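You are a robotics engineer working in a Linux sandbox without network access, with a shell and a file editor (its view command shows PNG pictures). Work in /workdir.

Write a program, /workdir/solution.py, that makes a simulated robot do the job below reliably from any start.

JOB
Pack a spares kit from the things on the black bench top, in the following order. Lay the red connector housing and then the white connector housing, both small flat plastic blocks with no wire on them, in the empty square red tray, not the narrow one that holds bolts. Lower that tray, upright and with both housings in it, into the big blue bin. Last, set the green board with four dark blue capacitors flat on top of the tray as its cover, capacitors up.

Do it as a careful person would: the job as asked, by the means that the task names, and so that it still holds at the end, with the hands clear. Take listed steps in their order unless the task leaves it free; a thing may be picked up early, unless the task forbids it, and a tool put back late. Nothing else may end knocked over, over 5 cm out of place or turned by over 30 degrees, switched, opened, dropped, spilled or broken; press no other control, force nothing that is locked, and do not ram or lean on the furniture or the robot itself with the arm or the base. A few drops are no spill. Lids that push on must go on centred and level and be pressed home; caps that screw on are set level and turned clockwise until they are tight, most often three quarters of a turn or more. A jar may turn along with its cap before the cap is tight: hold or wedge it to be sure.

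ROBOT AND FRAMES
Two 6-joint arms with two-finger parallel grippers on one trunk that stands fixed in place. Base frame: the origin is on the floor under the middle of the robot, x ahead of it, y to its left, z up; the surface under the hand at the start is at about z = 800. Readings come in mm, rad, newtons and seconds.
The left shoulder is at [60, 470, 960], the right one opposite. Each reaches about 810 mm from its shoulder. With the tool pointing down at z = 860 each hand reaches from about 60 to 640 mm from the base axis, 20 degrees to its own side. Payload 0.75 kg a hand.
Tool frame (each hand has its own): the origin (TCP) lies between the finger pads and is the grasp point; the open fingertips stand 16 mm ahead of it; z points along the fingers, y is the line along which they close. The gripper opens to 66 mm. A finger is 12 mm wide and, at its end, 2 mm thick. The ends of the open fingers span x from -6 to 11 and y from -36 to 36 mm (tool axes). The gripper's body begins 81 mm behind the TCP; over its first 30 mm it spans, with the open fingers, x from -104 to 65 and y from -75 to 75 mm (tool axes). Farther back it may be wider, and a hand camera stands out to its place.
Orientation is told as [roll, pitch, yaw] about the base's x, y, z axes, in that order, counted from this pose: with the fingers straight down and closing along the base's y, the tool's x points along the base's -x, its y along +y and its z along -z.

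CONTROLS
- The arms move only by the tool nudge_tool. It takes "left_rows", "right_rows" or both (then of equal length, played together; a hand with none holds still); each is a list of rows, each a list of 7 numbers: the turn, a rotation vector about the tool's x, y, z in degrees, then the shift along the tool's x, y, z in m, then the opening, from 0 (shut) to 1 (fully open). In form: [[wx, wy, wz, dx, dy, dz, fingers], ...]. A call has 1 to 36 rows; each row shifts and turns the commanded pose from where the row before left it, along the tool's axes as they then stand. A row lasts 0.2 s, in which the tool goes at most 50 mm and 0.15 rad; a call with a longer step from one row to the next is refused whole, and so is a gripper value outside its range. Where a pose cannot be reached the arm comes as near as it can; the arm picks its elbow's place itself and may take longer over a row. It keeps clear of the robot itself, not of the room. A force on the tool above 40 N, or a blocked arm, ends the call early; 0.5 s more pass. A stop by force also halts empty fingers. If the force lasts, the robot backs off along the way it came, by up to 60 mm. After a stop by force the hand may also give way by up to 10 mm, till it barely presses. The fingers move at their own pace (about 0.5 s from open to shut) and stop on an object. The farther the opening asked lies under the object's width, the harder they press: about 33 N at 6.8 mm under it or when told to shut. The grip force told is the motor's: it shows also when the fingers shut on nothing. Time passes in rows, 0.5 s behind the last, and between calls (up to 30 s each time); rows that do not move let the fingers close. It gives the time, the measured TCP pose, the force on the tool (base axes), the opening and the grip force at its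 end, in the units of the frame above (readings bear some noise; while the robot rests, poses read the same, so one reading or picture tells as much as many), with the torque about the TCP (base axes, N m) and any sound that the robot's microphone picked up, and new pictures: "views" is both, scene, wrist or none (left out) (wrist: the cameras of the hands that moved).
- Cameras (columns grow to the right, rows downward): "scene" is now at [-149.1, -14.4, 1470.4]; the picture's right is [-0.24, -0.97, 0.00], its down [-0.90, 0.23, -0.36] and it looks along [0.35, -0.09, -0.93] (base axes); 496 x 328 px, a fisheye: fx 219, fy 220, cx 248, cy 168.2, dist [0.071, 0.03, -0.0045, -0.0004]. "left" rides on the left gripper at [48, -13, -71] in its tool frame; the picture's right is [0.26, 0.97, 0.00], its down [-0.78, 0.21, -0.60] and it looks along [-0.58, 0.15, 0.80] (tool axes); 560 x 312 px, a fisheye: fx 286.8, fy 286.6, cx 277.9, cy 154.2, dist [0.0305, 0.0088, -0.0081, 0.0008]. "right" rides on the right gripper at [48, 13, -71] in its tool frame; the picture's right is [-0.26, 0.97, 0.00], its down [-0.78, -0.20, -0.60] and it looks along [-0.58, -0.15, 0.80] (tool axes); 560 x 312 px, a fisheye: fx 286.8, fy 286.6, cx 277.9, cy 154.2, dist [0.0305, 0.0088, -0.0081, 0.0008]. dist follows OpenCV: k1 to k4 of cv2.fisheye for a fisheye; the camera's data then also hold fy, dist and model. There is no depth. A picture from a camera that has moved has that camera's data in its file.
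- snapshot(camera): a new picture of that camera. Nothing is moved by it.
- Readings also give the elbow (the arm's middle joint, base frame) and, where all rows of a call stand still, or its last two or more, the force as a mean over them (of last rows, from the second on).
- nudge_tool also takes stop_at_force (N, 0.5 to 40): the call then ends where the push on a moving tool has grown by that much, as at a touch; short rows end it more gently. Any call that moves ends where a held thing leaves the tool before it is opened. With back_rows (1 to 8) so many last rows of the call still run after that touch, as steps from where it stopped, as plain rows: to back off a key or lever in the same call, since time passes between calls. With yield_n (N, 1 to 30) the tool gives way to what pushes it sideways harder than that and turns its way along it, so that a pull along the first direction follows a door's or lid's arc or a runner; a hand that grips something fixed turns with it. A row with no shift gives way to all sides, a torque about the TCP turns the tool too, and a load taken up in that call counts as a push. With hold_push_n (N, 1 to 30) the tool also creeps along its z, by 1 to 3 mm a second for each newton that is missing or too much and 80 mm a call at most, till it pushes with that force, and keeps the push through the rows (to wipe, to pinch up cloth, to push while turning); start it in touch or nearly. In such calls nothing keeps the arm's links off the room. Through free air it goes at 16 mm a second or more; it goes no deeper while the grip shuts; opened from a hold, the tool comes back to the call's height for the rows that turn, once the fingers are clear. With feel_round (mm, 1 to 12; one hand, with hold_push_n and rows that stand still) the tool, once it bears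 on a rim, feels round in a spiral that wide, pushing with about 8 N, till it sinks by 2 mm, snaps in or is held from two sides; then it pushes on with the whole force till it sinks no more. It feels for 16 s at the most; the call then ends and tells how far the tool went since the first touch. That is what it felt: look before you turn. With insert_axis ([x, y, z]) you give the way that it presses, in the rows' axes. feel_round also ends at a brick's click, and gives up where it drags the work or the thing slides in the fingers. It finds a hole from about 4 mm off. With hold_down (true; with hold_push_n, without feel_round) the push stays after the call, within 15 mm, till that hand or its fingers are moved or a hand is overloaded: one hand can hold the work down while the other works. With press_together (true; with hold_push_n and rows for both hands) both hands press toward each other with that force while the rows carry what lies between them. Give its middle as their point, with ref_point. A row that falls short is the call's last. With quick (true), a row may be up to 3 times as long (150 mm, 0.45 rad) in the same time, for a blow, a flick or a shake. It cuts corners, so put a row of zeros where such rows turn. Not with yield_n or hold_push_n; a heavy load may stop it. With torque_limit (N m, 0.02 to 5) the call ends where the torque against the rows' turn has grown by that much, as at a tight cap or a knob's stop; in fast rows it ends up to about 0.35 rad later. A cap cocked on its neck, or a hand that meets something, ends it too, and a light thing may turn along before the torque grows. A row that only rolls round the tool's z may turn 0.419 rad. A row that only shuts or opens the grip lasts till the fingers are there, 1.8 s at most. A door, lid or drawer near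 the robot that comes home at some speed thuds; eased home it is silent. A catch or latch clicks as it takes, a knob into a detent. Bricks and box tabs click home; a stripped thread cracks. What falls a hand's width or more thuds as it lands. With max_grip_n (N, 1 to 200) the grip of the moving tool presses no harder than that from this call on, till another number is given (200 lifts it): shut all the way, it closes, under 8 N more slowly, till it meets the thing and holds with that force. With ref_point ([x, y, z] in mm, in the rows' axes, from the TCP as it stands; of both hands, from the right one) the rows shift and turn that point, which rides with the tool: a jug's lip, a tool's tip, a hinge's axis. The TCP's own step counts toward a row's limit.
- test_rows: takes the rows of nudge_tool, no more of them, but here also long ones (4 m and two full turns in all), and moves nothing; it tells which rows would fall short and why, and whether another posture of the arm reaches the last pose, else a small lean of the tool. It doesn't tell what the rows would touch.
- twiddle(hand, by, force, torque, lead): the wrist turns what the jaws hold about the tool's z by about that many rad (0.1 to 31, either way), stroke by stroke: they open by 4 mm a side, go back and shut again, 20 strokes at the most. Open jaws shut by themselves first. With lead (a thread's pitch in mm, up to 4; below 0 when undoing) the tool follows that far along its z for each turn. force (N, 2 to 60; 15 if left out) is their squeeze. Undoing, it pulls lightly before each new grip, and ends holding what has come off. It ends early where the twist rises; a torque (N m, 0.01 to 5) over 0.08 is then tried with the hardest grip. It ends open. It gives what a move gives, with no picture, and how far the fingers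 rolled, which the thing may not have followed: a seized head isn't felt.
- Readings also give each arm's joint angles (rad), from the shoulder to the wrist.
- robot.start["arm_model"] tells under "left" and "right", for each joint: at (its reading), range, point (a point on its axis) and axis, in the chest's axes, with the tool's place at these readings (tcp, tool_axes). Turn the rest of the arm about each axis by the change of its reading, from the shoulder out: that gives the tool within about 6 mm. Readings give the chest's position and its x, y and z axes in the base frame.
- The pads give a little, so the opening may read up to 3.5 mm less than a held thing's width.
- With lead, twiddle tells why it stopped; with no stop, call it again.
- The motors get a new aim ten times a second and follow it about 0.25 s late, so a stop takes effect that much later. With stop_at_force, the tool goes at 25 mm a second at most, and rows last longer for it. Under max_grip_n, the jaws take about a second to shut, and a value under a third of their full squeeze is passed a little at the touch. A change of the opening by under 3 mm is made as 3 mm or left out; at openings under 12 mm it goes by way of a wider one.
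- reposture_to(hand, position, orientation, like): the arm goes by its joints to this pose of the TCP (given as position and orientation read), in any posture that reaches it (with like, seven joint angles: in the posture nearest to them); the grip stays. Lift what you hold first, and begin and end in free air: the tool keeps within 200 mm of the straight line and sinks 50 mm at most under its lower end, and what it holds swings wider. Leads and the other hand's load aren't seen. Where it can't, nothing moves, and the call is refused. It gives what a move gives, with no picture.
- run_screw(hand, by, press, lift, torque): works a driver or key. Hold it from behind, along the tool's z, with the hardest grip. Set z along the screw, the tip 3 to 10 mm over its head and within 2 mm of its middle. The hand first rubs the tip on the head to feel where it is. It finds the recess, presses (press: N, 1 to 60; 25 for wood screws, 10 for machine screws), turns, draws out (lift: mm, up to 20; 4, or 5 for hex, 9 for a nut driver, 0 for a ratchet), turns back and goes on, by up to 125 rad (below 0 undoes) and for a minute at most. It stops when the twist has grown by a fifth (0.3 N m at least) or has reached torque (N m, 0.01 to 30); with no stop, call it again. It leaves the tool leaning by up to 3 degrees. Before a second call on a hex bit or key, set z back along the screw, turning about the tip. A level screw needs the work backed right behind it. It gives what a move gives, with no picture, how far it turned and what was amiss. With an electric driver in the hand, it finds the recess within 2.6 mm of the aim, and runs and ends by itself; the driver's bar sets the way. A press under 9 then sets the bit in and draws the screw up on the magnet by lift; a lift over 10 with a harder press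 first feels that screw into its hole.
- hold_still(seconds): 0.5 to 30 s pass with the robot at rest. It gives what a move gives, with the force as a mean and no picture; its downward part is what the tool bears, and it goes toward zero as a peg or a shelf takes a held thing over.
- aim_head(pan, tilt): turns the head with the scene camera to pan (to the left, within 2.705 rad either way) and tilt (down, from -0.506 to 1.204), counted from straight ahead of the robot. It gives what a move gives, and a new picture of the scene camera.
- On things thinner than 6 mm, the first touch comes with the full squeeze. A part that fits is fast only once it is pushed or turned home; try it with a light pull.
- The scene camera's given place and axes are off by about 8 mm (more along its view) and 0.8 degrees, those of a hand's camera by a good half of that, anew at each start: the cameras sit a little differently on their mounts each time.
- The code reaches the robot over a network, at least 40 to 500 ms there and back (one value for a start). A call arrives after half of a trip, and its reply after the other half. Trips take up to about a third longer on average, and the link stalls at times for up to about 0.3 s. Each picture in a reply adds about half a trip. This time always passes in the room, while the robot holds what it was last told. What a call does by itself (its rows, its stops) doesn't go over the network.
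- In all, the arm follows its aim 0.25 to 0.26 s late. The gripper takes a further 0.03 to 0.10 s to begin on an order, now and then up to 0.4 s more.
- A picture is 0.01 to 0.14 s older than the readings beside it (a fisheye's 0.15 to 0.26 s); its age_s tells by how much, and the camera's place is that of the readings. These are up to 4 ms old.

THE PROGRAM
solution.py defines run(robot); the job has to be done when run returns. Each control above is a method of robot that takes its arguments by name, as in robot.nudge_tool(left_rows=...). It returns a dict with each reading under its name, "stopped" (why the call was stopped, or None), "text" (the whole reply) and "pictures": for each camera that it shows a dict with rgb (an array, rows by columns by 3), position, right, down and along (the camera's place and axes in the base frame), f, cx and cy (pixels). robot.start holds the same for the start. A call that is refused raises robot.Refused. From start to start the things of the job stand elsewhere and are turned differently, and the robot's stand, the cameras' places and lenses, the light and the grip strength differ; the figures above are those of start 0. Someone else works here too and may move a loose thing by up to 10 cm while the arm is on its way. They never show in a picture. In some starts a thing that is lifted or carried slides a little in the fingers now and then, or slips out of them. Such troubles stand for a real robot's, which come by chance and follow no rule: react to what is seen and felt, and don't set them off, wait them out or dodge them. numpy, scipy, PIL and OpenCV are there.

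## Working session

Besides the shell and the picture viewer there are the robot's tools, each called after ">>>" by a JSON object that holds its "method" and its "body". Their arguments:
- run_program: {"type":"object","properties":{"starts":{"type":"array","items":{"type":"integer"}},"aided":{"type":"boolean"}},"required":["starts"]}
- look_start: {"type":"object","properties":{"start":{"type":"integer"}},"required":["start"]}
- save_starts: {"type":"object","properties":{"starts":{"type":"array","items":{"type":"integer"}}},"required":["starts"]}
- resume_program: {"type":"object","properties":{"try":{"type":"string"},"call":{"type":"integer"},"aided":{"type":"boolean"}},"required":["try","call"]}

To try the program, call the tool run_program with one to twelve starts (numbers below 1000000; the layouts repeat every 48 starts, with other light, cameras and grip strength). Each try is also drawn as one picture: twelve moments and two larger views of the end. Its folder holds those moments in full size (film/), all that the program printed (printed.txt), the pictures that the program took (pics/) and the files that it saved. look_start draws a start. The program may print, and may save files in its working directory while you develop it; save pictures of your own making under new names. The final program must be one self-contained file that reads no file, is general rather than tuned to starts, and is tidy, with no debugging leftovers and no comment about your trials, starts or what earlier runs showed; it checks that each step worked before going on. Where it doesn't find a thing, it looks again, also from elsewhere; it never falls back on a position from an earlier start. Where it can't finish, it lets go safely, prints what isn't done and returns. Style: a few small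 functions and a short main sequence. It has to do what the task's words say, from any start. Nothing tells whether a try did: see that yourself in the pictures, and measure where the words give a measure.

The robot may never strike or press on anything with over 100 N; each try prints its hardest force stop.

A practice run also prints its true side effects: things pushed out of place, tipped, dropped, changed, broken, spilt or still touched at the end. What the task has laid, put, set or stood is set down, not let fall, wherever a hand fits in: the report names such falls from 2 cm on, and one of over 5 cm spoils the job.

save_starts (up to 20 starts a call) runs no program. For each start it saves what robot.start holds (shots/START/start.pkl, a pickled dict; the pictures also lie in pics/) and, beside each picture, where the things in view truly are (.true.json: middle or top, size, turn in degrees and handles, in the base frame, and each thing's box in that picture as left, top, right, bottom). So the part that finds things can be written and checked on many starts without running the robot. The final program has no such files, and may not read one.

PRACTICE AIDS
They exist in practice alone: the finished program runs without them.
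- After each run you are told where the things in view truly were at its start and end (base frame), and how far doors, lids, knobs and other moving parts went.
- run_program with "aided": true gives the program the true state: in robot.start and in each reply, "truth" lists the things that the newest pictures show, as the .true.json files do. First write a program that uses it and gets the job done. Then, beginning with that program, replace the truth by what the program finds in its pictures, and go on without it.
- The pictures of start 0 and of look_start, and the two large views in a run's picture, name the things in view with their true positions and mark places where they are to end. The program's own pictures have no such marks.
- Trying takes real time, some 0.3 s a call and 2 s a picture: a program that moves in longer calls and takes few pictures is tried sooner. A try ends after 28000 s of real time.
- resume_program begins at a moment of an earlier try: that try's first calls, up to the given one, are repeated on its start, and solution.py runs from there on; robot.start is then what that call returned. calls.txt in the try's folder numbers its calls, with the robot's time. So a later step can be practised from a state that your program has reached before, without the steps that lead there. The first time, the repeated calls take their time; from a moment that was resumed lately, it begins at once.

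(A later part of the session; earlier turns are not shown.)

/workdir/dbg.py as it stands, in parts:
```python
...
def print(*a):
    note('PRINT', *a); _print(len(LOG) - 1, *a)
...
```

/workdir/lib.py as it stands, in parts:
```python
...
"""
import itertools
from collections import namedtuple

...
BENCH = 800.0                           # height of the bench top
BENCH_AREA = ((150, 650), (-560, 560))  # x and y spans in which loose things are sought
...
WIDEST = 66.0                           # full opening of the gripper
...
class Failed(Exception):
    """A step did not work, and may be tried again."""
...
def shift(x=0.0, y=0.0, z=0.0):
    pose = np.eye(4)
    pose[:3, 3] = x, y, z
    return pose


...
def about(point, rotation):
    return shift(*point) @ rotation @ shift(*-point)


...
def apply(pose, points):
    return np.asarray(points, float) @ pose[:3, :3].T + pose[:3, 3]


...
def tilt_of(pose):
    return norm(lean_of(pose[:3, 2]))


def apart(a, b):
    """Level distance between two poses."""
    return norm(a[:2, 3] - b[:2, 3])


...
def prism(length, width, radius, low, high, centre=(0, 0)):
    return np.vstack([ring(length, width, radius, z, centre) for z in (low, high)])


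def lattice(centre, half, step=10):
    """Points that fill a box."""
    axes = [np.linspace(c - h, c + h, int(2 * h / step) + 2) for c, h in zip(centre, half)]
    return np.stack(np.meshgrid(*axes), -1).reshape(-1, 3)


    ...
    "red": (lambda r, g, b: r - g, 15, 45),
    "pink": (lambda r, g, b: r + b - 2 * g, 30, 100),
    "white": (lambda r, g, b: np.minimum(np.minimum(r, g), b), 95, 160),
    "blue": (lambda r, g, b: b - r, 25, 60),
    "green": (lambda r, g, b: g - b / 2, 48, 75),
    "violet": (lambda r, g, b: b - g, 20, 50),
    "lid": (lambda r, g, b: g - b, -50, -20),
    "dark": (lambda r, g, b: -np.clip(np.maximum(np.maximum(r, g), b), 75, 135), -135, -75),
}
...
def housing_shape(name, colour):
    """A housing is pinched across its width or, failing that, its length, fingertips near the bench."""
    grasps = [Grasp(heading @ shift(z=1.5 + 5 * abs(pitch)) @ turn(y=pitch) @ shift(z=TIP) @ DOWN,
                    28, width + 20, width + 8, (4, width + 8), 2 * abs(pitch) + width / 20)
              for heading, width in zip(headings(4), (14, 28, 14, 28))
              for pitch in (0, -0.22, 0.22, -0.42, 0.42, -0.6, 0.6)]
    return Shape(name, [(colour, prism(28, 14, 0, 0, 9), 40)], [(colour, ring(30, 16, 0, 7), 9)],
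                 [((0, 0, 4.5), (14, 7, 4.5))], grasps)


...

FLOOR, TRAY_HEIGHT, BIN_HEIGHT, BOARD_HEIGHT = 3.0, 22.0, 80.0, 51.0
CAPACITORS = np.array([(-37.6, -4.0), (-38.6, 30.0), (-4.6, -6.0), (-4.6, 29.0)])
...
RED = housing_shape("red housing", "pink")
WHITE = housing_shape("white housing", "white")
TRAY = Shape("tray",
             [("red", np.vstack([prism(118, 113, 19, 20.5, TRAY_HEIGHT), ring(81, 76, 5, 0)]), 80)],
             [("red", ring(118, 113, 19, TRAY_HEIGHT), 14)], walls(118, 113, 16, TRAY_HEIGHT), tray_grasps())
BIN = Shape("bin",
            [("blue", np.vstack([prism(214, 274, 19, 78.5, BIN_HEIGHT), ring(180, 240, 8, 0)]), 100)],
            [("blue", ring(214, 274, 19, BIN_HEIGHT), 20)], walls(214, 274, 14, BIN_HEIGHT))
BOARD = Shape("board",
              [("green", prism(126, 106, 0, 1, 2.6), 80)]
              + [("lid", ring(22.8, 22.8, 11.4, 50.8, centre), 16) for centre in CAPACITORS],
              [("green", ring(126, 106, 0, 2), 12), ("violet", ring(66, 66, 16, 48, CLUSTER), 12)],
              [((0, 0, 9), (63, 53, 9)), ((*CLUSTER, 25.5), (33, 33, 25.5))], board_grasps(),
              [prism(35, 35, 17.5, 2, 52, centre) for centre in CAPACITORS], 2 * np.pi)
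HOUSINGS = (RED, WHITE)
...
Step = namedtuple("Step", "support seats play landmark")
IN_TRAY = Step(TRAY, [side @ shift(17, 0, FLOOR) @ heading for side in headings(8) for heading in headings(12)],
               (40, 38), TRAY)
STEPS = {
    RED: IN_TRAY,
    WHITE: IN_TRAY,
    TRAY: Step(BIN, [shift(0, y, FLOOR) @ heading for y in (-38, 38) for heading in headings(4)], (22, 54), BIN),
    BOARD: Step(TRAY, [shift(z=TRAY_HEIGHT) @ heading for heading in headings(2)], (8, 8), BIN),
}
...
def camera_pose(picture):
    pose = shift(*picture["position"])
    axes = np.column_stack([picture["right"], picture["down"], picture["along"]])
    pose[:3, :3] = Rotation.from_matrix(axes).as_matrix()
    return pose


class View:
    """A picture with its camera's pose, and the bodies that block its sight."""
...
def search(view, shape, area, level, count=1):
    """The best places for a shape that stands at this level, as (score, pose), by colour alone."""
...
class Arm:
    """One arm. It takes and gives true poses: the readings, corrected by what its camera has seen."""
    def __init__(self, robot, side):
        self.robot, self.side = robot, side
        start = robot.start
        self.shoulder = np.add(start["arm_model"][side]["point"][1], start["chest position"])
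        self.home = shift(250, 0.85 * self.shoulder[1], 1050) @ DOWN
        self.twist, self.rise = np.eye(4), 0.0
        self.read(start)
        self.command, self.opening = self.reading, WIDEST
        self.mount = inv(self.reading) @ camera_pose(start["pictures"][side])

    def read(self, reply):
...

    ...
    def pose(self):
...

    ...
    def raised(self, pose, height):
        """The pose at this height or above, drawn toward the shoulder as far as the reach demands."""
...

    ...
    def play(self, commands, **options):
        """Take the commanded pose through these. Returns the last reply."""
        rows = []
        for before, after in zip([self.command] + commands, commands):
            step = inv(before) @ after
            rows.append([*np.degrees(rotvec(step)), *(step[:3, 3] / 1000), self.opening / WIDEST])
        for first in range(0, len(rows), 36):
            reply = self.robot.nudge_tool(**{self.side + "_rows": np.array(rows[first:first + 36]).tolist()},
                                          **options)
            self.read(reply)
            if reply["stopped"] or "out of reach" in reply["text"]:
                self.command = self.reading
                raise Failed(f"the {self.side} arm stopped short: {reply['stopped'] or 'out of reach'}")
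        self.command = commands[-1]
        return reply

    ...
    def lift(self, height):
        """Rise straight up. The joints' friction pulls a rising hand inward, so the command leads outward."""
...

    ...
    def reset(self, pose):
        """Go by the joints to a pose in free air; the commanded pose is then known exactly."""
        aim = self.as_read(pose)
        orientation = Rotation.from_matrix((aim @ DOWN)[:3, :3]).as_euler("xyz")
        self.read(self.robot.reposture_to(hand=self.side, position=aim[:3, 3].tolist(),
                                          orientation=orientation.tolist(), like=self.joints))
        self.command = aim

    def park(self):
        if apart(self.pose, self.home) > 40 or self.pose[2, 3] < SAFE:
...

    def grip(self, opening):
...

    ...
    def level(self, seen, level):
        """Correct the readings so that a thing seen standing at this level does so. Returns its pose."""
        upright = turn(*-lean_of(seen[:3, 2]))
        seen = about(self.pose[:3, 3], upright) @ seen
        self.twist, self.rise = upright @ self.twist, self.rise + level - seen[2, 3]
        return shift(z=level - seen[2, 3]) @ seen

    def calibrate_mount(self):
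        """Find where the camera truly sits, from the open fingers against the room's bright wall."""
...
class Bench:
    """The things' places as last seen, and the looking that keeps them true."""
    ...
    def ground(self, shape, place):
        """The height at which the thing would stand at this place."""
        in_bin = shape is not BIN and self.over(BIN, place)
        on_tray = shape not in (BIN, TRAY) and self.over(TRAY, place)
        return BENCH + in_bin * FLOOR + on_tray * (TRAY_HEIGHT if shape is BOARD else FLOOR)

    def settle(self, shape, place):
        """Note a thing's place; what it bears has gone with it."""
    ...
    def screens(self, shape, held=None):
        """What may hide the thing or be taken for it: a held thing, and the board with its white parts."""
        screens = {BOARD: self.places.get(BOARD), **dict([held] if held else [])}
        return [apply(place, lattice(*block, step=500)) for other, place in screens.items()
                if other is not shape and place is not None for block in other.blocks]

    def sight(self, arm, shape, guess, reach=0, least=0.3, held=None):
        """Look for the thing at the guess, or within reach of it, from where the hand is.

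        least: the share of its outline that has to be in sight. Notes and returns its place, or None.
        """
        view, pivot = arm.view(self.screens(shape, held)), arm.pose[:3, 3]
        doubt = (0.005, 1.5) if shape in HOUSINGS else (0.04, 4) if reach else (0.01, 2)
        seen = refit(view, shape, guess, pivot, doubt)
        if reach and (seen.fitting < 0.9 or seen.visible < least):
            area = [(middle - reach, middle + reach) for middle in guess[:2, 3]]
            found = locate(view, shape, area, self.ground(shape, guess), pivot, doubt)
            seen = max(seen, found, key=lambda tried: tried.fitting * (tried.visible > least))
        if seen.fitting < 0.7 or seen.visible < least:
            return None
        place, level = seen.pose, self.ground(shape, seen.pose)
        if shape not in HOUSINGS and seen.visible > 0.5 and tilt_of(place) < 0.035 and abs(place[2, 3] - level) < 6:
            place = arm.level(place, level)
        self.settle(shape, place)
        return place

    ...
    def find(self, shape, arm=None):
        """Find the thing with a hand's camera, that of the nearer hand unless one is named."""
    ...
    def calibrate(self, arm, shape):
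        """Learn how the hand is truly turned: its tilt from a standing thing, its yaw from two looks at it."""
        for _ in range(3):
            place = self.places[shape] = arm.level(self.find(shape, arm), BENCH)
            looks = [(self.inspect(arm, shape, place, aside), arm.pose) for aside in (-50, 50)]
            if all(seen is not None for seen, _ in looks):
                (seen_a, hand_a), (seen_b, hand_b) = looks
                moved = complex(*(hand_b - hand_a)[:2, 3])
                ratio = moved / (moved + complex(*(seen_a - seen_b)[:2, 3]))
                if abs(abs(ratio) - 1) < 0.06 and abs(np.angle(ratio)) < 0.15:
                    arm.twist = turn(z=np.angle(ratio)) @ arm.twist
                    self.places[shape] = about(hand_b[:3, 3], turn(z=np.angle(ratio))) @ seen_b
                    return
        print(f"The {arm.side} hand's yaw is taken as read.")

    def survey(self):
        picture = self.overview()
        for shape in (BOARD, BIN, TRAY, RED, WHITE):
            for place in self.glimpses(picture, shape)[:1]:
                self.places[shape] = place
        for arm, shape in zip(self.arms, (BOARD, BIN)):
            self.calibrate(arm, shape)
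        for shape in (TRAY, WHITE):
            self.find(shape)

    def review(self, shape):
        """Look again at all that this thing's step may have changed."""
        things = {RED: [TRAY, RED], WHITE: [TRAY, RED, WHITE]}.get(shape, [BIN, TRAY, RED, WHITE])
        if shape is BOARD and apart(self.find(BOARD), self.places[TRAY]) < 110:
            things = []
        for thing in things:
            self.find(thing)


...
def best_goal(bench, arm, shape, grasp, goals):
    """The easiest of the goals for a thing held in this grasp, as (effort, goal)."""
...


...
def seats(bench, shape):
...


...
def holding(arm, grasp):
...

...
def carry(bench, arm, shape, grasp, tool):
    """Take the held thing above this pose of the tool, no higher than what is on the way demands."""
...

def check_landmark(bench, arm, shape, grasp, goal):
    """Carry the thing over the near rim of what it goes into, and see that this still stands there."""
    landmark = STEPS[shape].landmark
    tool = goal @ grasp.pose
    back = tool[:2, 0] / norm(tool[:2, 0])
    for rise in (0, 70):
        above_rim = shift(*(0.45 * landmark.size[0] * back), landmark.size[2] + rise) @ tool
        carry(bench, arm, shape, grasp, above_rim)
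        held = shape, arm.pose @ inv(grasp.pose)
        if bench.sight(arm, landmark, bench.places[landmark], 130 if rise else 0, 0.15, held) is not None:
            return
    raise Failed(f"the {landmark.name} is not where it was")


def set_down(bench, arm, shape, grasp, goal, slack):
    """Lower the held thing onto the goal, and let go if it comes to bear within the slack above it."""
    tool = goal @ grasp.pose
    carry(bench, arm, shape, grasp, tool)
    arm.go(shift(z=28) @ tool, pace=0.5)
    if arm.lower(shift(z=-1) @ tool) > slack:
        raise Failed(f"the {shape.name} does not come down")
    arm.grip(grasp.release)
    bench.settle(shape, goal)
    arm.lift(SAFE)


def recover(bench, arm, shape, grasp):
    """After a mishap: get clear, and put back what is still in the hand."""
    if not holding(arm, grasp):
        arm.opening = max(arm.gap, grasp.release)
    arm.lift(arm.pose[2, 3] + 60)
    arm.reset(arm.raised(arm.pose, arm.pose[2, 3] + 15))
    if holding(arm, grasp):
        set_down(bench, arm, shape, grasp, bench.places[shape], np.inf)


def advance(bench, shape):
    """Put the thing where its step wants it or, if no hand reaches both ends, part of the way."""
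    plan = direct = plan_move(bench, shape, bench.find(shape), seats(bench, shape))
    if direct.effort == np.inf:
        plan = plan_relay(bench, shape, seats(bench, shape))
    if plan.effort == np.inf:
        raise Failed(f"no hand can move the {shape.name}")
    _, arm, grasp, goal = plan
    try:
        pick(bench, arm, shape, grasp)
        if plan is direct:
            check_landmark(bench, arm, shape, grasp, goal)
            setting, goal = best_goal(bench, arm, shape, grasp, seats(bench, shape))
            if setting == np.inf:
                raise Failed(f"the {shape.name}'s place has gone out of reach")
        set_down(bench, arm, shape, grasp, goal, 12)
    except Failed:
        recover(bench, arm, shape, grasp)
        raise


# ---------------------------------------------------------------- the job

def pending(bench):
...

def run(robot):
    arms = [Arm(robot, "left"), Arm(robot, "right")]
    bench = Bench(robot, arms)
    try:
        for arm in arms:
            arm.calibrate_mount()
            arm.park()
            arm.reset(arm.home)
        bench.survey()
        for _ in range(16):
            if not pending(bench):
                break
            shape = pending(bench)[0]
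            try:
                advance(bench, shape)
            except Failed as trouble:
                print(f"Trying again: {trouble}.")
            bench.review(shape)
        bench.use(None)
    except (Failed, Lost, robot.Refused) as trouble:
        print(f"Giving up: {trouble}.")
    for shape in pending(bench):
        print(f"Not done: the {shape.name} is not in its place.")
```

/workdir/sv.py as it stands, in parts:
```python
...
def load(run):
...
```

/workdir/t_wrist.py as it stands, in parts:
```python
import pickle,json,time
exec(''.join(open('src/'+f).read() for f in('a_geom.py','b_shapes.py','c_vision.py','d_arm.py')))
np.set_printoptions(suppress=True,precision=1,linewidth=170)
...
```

View /workdir/v/a.png

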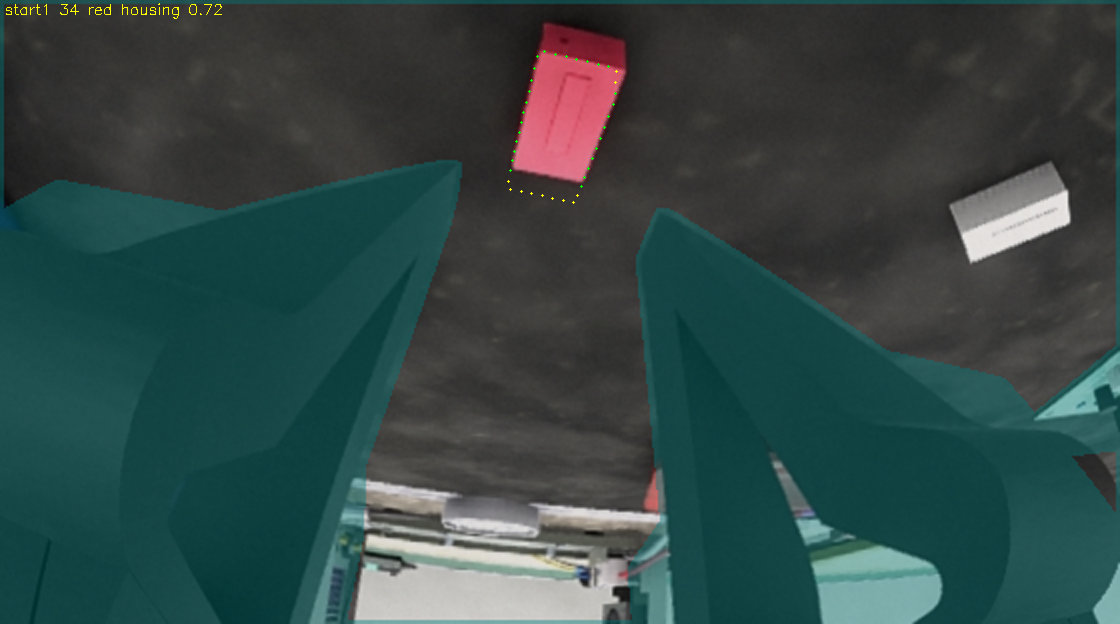

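```bash
cd /workdir && rm -rf src_old && cp -r src src_old && python3 - <<'E'
import re
def sub(f,a,b):
    s=open('src/'+f).read()
    assert s.count(a)==1,(f,a,s.count(a))
    open('src/'+f,'w').write(s.replace(a,b))
f='b_shapes.py'
sub(f,'''    "pink": (lambda r, g, b: r + b - 2 * g, 30, 100),
    "white": (lambda r, g, b: np.minimum(np.minimum(r, g), b), 95, 160),
    "blue": (lambda r, g, b: b - r, 25, 60),
''','''    "pink": (lambda r, g, b: np.minimum(np.minimum(r - g, 3 * (b - g) + 20), 70), 20, 55),
    "white": (lambda r, g, b: np.minimum(2 * np.min([r, g, b], 0) - np.max([r, g, b], 0), 170), 90, 150),
    "blue": (lambda r, g, b: np.minimum(b - r, 80), 25, 60),
''')
sub(f,'np.maximum(np.maximum(r, g), b), 75','np.max([r, g, b], 0), 75')
sub(f,'shift(z=1.5 + 5 * abs(pitch))','shift(z=max(6 * pitch, -12 * pitch) - 0.5)')
sub(f,'FLOOR, TRAY_HEIGHT, BIN_HEIGHT, BOARD_HEIGHT = 3.0, 22.0, 80.0, 51.0','TRAY_FLOOR, TRAY_HEIGHT, BIN_FLOOR, BIN_HEIGHT, BOARD_HEIGHT = 3.0, 22.0, 4.0, 80.0, 51.0')
sub(f,'prism(118, 113, 19, 20.5,','prism(118.7, 113.7, 19, 20.5,')
sub(f,'shift(17, 0, FLOOR)','shift(17, 0, TRAY_FLOOR)')
sub(f,'shift(0, y, FLOOR)','shift(0, y, BIN_FLOOR)')
f='d_arm.py'
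sub(f,'''        seen = about(self.pose[:3, 3], upright) @ seen
        self.twist, self.rise = upright @ self.twist, self.rise + level - seen[2, 3]
        return shift(z=level - seen[2, 3]) @ seen
''','''        levelled = about(self.pose[:3, 3], upright) @ seen
        step = level - levelled[2, 3]
        if abs(self.rise + step) > 9:
            return seen
        self.twist, self.rise = upright @ self.twist, self.rise + step
        return shift(z=step) @ levelled
''')
sub(f,'''        self.command, self.opening = self.reading, WIDEST
''','''        self.command, self.opening, self.astray = self.reading, WIDEST, False
''')
sub(f,'''                self.command = self.reading
                raise''','''                self.command, self.astray = self.reading, True
                raise''')
sub(f,'''        self.command = aim

''','''        self.command, self.astray = aim, False

    def regain(self):
        """After a move that stopped short, rise clear and take up a known command again."""
        if self.astray:
            self.lift(self.pose[2, 3] + 50)
            self.reset(self.raised(self.pose, self.pose[2, 3] + 15))

''')
f='e_bench.py'
sub(f,'in_bin * FLOOR + on_tray * (TRAY_HEIGHT if shape is BOARD else FLOOR)','in_bin * BIN_FLOOR + on_tray * (TRAY_HEIGHT if shape is BOARD else TRAY_FLOOR)')
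sub(f,'''        return [apply(place, lattice(*block, step=500)) for other, place in screens.items()
                if other is not shape and place is not None for block in other.blocks]
''','''        return [apply(place, body) for other, place in screens.items() if other is not shape and place is not None
                for body in [other.parts[0][1], *(lattice(*block, step=500) for block in other.blocks)]]
''')
sub(f,'''        doubt = (0.005, 1.5) if shape in HOUSINGS else (0.04, 4) if reach else (0.01, 2)
''','''        surveying = reach and not held and shape not in HOUSINGS
        doubt = (0.04, 4) if surveying else (0.005, 1.5) if shape in HOUSINGS else (0.01, 2)
''')
sub(f,'''        if seen.fitting < 0.7 or seen.visible < least:
            return None
        place, level = seen.pose, self.ground(shape, seen.pose)
        if shape not in HOUSINGS and seen.visible > 0.5 and tilt_of(place) < 0.035 and abs(place[2, 3] - level) < 6:
            place = arm.level(place, level)
''','''        if seen.fitting < (0.75 if surveying else 0.6) or seen.visible < least:
            return None
        place = seen.pose
        if surveying and seen.visible > 0.45 and tilt_of(place) < 0.06:
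            place = arm.level(place, self.ground(shape, place))
''')
sub(f,'abs(abs(ratio) - 1) < 0.06','abs(abs(ratio) - 1) < 0.1')
sub(f,'''        for shape in (TRAY, WHITE):
            self.find(shape)
''','''            self.find(TRAY, arm)
        self.find(WHITE)
''')
sub(f,'''        things = {RED: [TRAY, RED], WHITE: [TRAY, RED, WHITE]}.get(shape, [BIN, TRAY, RED, WHITE])
        if shape is BOARD and apart(self.find(BOARD), self.places[TRAY]) < 110:
            things = []
        for thing in things:
            self.find(thing)
''','''        if shape not in HOUSINGS:
            self.find(BIN)
        if shape is not BOARD or apart(self.find(BOARD), self.places[TRAY]) > 110:
            for thing in (TRAY, RED) if shape is RED else (TRAY, RED, WHITE):
                self.find(thing)
''')
f='f_job.py'
s=open('src/'+f).read()
a=s.index('def check_landmark');b=s.index('def set_down')
s=s[:a]+'''def best_seat(bench, arm, shape, grasp):
    setting, goal = best_goal(bench, arm, shape, grasp, seats(bench, shape))
    if setting == np.inf:
        raise Failed(f"the {shape.name}'s place has gone out of reach")
    return goal


def approach(bench, arm, shape, grasp):
    """Carry the thing over the near rim of what it goes into, until that is seen where expected."""
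    landmark, rise = STEPS[shape].landmark, 0
    for _ in range(4):
        tool, expected = best_seat(bench, arm, shape, grasp) @ grasp.pose, bench.places[landmark]
        back = 0.45 * landmark.size[0] * tool[:2, 0] / norm(tool[:2, 0])
        carry(bench, arm, shape, grasp, shift(*back, landmark.size[2] + rise) @ tool)
        seen = bench.sight(arm, landmark, expected, 130, 0.15, held=(shape, arm.pose @ inv(grasp.pose)))
        if seen is not None and apart(seen, expected) < 15:
            if landmark is BIN:  # the load hides most of the bin: the earlier, whole view is the truer one
                bench.settle(BIN, expected)
            return
        rise = 70 if seen is None else 0
    raise Failed(f"the {landmark.name} is not where it was")


'''+s[b:]
a=s.index('def recover');b=s.index('def advance')
s=s[:a]+'''def put_back(bench, arm, shape, grasp):
    """After a mishap: set down what is still in the hand where it was taken, and open the fingers."""
    for _ in range(3):
        if holding(arm, grasp):
            with contextlib.suppress(Failed):
                arm.regain()
                set_down(bench, arm, shape, grasp, bench.places[shape], np.inf)
    arm.grip(max(arm.gap, grasp.release))


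'''+s[b:]
a=s.index('            check_landmark(');b=s.index('# ---------------------------------------------------------------- the job')
s=s[:a]+'''            approach(bench, arm, shape, grasp)
            goal = best_seat(bench, arm, shape, grasp)
        set_down(bench, arm, shape, grasp, goal, 14)
    except (Failed, bench.robot.Refused):
        put_back(bench, arm, shape, grasp)
        raise


'''+s[b:]
a=s.index('def run(robot)')
s=s[:a]+'''def pack(bench):
    """Do the first step that is still open, look at what it did, and so on until none is left."""
    last = None
    for _ in range(18):
        try:
            for arm in bench.arms:
                arm.regain()
            bench.review(last) if last else bench.survey()
            if not pending(bench):
                return
            last = pending(bench)[0]
            advance(bench, last)
        except (Failed, bench.robot.Refused) as trouble:
            print(f"Trying again: {trouble}.")


def run(robot):
    bench = Bench(robot, [Arm(robot, "left"), Arm(robot, "right")])
    try:
        pack(bench)
    except Lost as trouble:
        print(f"Giving up: {trouble}.")
    for arm in bench.arms:
        with contextlib.suppress(Failed, robot.Refused):
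            arm.regain()
            arm.park()
    for shape in pending(bench):
        print(f"Not done: the {shape.name} is not in its place.")
'''
open('src/'+f,'w').write(s)
sub('a_geom.py','import itertools\n','import contextlib\nimport itertools\n')
sub('e_bench.py','''    def survey(self):
        picture''','''    def survey(self):
        """Calibrate both hands, and get to know where everything is."""
        for arm in self.arms:
            arm.calibrate_mount()
            arm.park()
            arm.reset(arm.home)
        picture''')
E
sh mk.sh && cat > t_scene.py <<'E'
from lib import *
import pickle,json,time
TN={'tray':'red connector tray','bin':'blue rework bin','board':'capacitor board','red housing':'connector housing','white housing':'connector housing'}
class R: pass
for s in range(32):
    d=pickle.load(open(f'shots/{s}/start.pkl','rb'));p=d['pictures']['scene']
    T=[t for c in('scene','left','right') for t in json.load(open(f'shots/{s}/pics/000_{c}.true.json'))['things'] if 'centre' in t]
    o='%2d'%s;b=Bench(None,[])
    for sh in (BOARD,BIN,RED,WHITE):
        v=View(p,camera_pose(p),b.screens(sh))
        f=search(v,sh,BENCH_AREA,BENCH,2);P=f[0][1];b.places[sh]=P
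        t=min([t for t in T if t['name']==TN[sh.name]],key=lambda t:norm(P[:2,3]-t['centre'][:2]))
        if sh is not BOARD:o+=' | %s %.2f %.2f %3.0f'%(sh.name[:3],f[0][0],f[1][0],norm(P[:2,3]-t['centre'][:2]))
    print(o)
E
python3 t_scene.py
```

```text
 0 | bin 0.59 0.58  43 | red 0.69 0.23  21 | whi 0.78 0.26  17
 1 | bin 0.72 0.69  14 | red 0.73 0.24  17 | whi 0.81 0.53  17
 2 | bin 0.66 0.66  20 | red 0.68 0.36   8 | whi 0.76 0.32  10
 3 | bin 0.66 0.58  45 | red 0.61 0.29  37 | whi 0.80 0.28  35
 4 | bin 0.80 0.68  12 | red 0.68 0.24  13 | whi 0.78 0.33  13
 5 | bin 0.70 0.60  36 | red 0.71 0.21  15 | whi 0.77 0.21  16
 6 | bin 0.65 0.63  42 | red 0.59 0.23  28 | whi 0.78 0.23  30
 7 | bin 0.64 0.61  28 | red 0.63 0.22  11 | whi 0.80 0.22  10
 8 | bin 0.77 0.70  22 | red 0.65 0.25  11 | whi 0.77 0.47  12
 9 | bin 0.70 0.69  30 | red 0.68 0.21  11 | whi 0.78 0.29  12
10 | bin 0.55 0.55  32 | red 0.69 0.22   7 | whi 0.77 0.27   6
11 | bin 0.70 0.59   9 | red 0.69 0.48  18 | whi 0.78 0.60  18
12 | bin 0.73 0.69   6 | red 0.70 0.24   5 | whi 0.79 0.40   3
13 | bin 0.67 0.64   6 | red 0.63 0.33  12 | whi 0.77 0.26  11
14 | bin 0.70 0.53  13 | red 0.76 0.23  13 | whi 0.79 0.41  13
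15 | bin 0.66 0.63  32 | red 0.64 0.23  29 | whi 0.77 0.43  31
16 | bin 0.71 0.62  14 | red 0.63 0.23  18 | whi 0.79 0.32  17
17 | bin 0.70 0.63   6 | red 0.63 0.22  11 | whi 0.77 0.22  11
18 | bin 0.74 0.72  32 | red 0.63 0.24  11 | whi 0.81 0.24   4
19 | bin 0.70 0.65  13 | red 0.72 0.23  16 | whi 0.80 0.47  15
20 | bin 0.70 0.65  10 | red 0.74 0.44   3 | whi 0.75 0.37   3
21 | bin 0.65 0.63  39 | red 0.72 0.22   2 | whi 0.74 0.47   1
22 | bin 0.72 0.66  13 | red 0.70 0.22   8 | whi 0.80 0.56   8
23 | bin 0.68 0.66   4 | red 0.62 0.24   4 | whi 0.80 0.37   2
24 | bin 0.76 0.63  36 | red 0.76 0.22   8 | whi 0.77 0.43  12
25 | bin 0.68 0.59  10 | red 0.71 0.22  16 | whi 0.80 0.22  14
26 | bin 0.64 0.58  24 | red 0.69 0.24  14 | whi 0.76 0.38  16
27 | bin 0.75 0.60  21 | red 0.67 0.32  13 | whi 0.79 0.45   6
28 | bin 0.69 0.65   5 | red 0.77 0.38  12 | whi 0.81 0.47  11
29 | bin 0.71 0.63   9 | red 0.67 0.34  18 | whi 0.79 0.45  17
30 | bin 0.68 0.60  46 | red 0.65 0.25  16 | whi 0.80 0.25  16
31 | bin 0.65 0.61  46 | red 0.68 0.35  22 | whi 0.81 0.61  18
```

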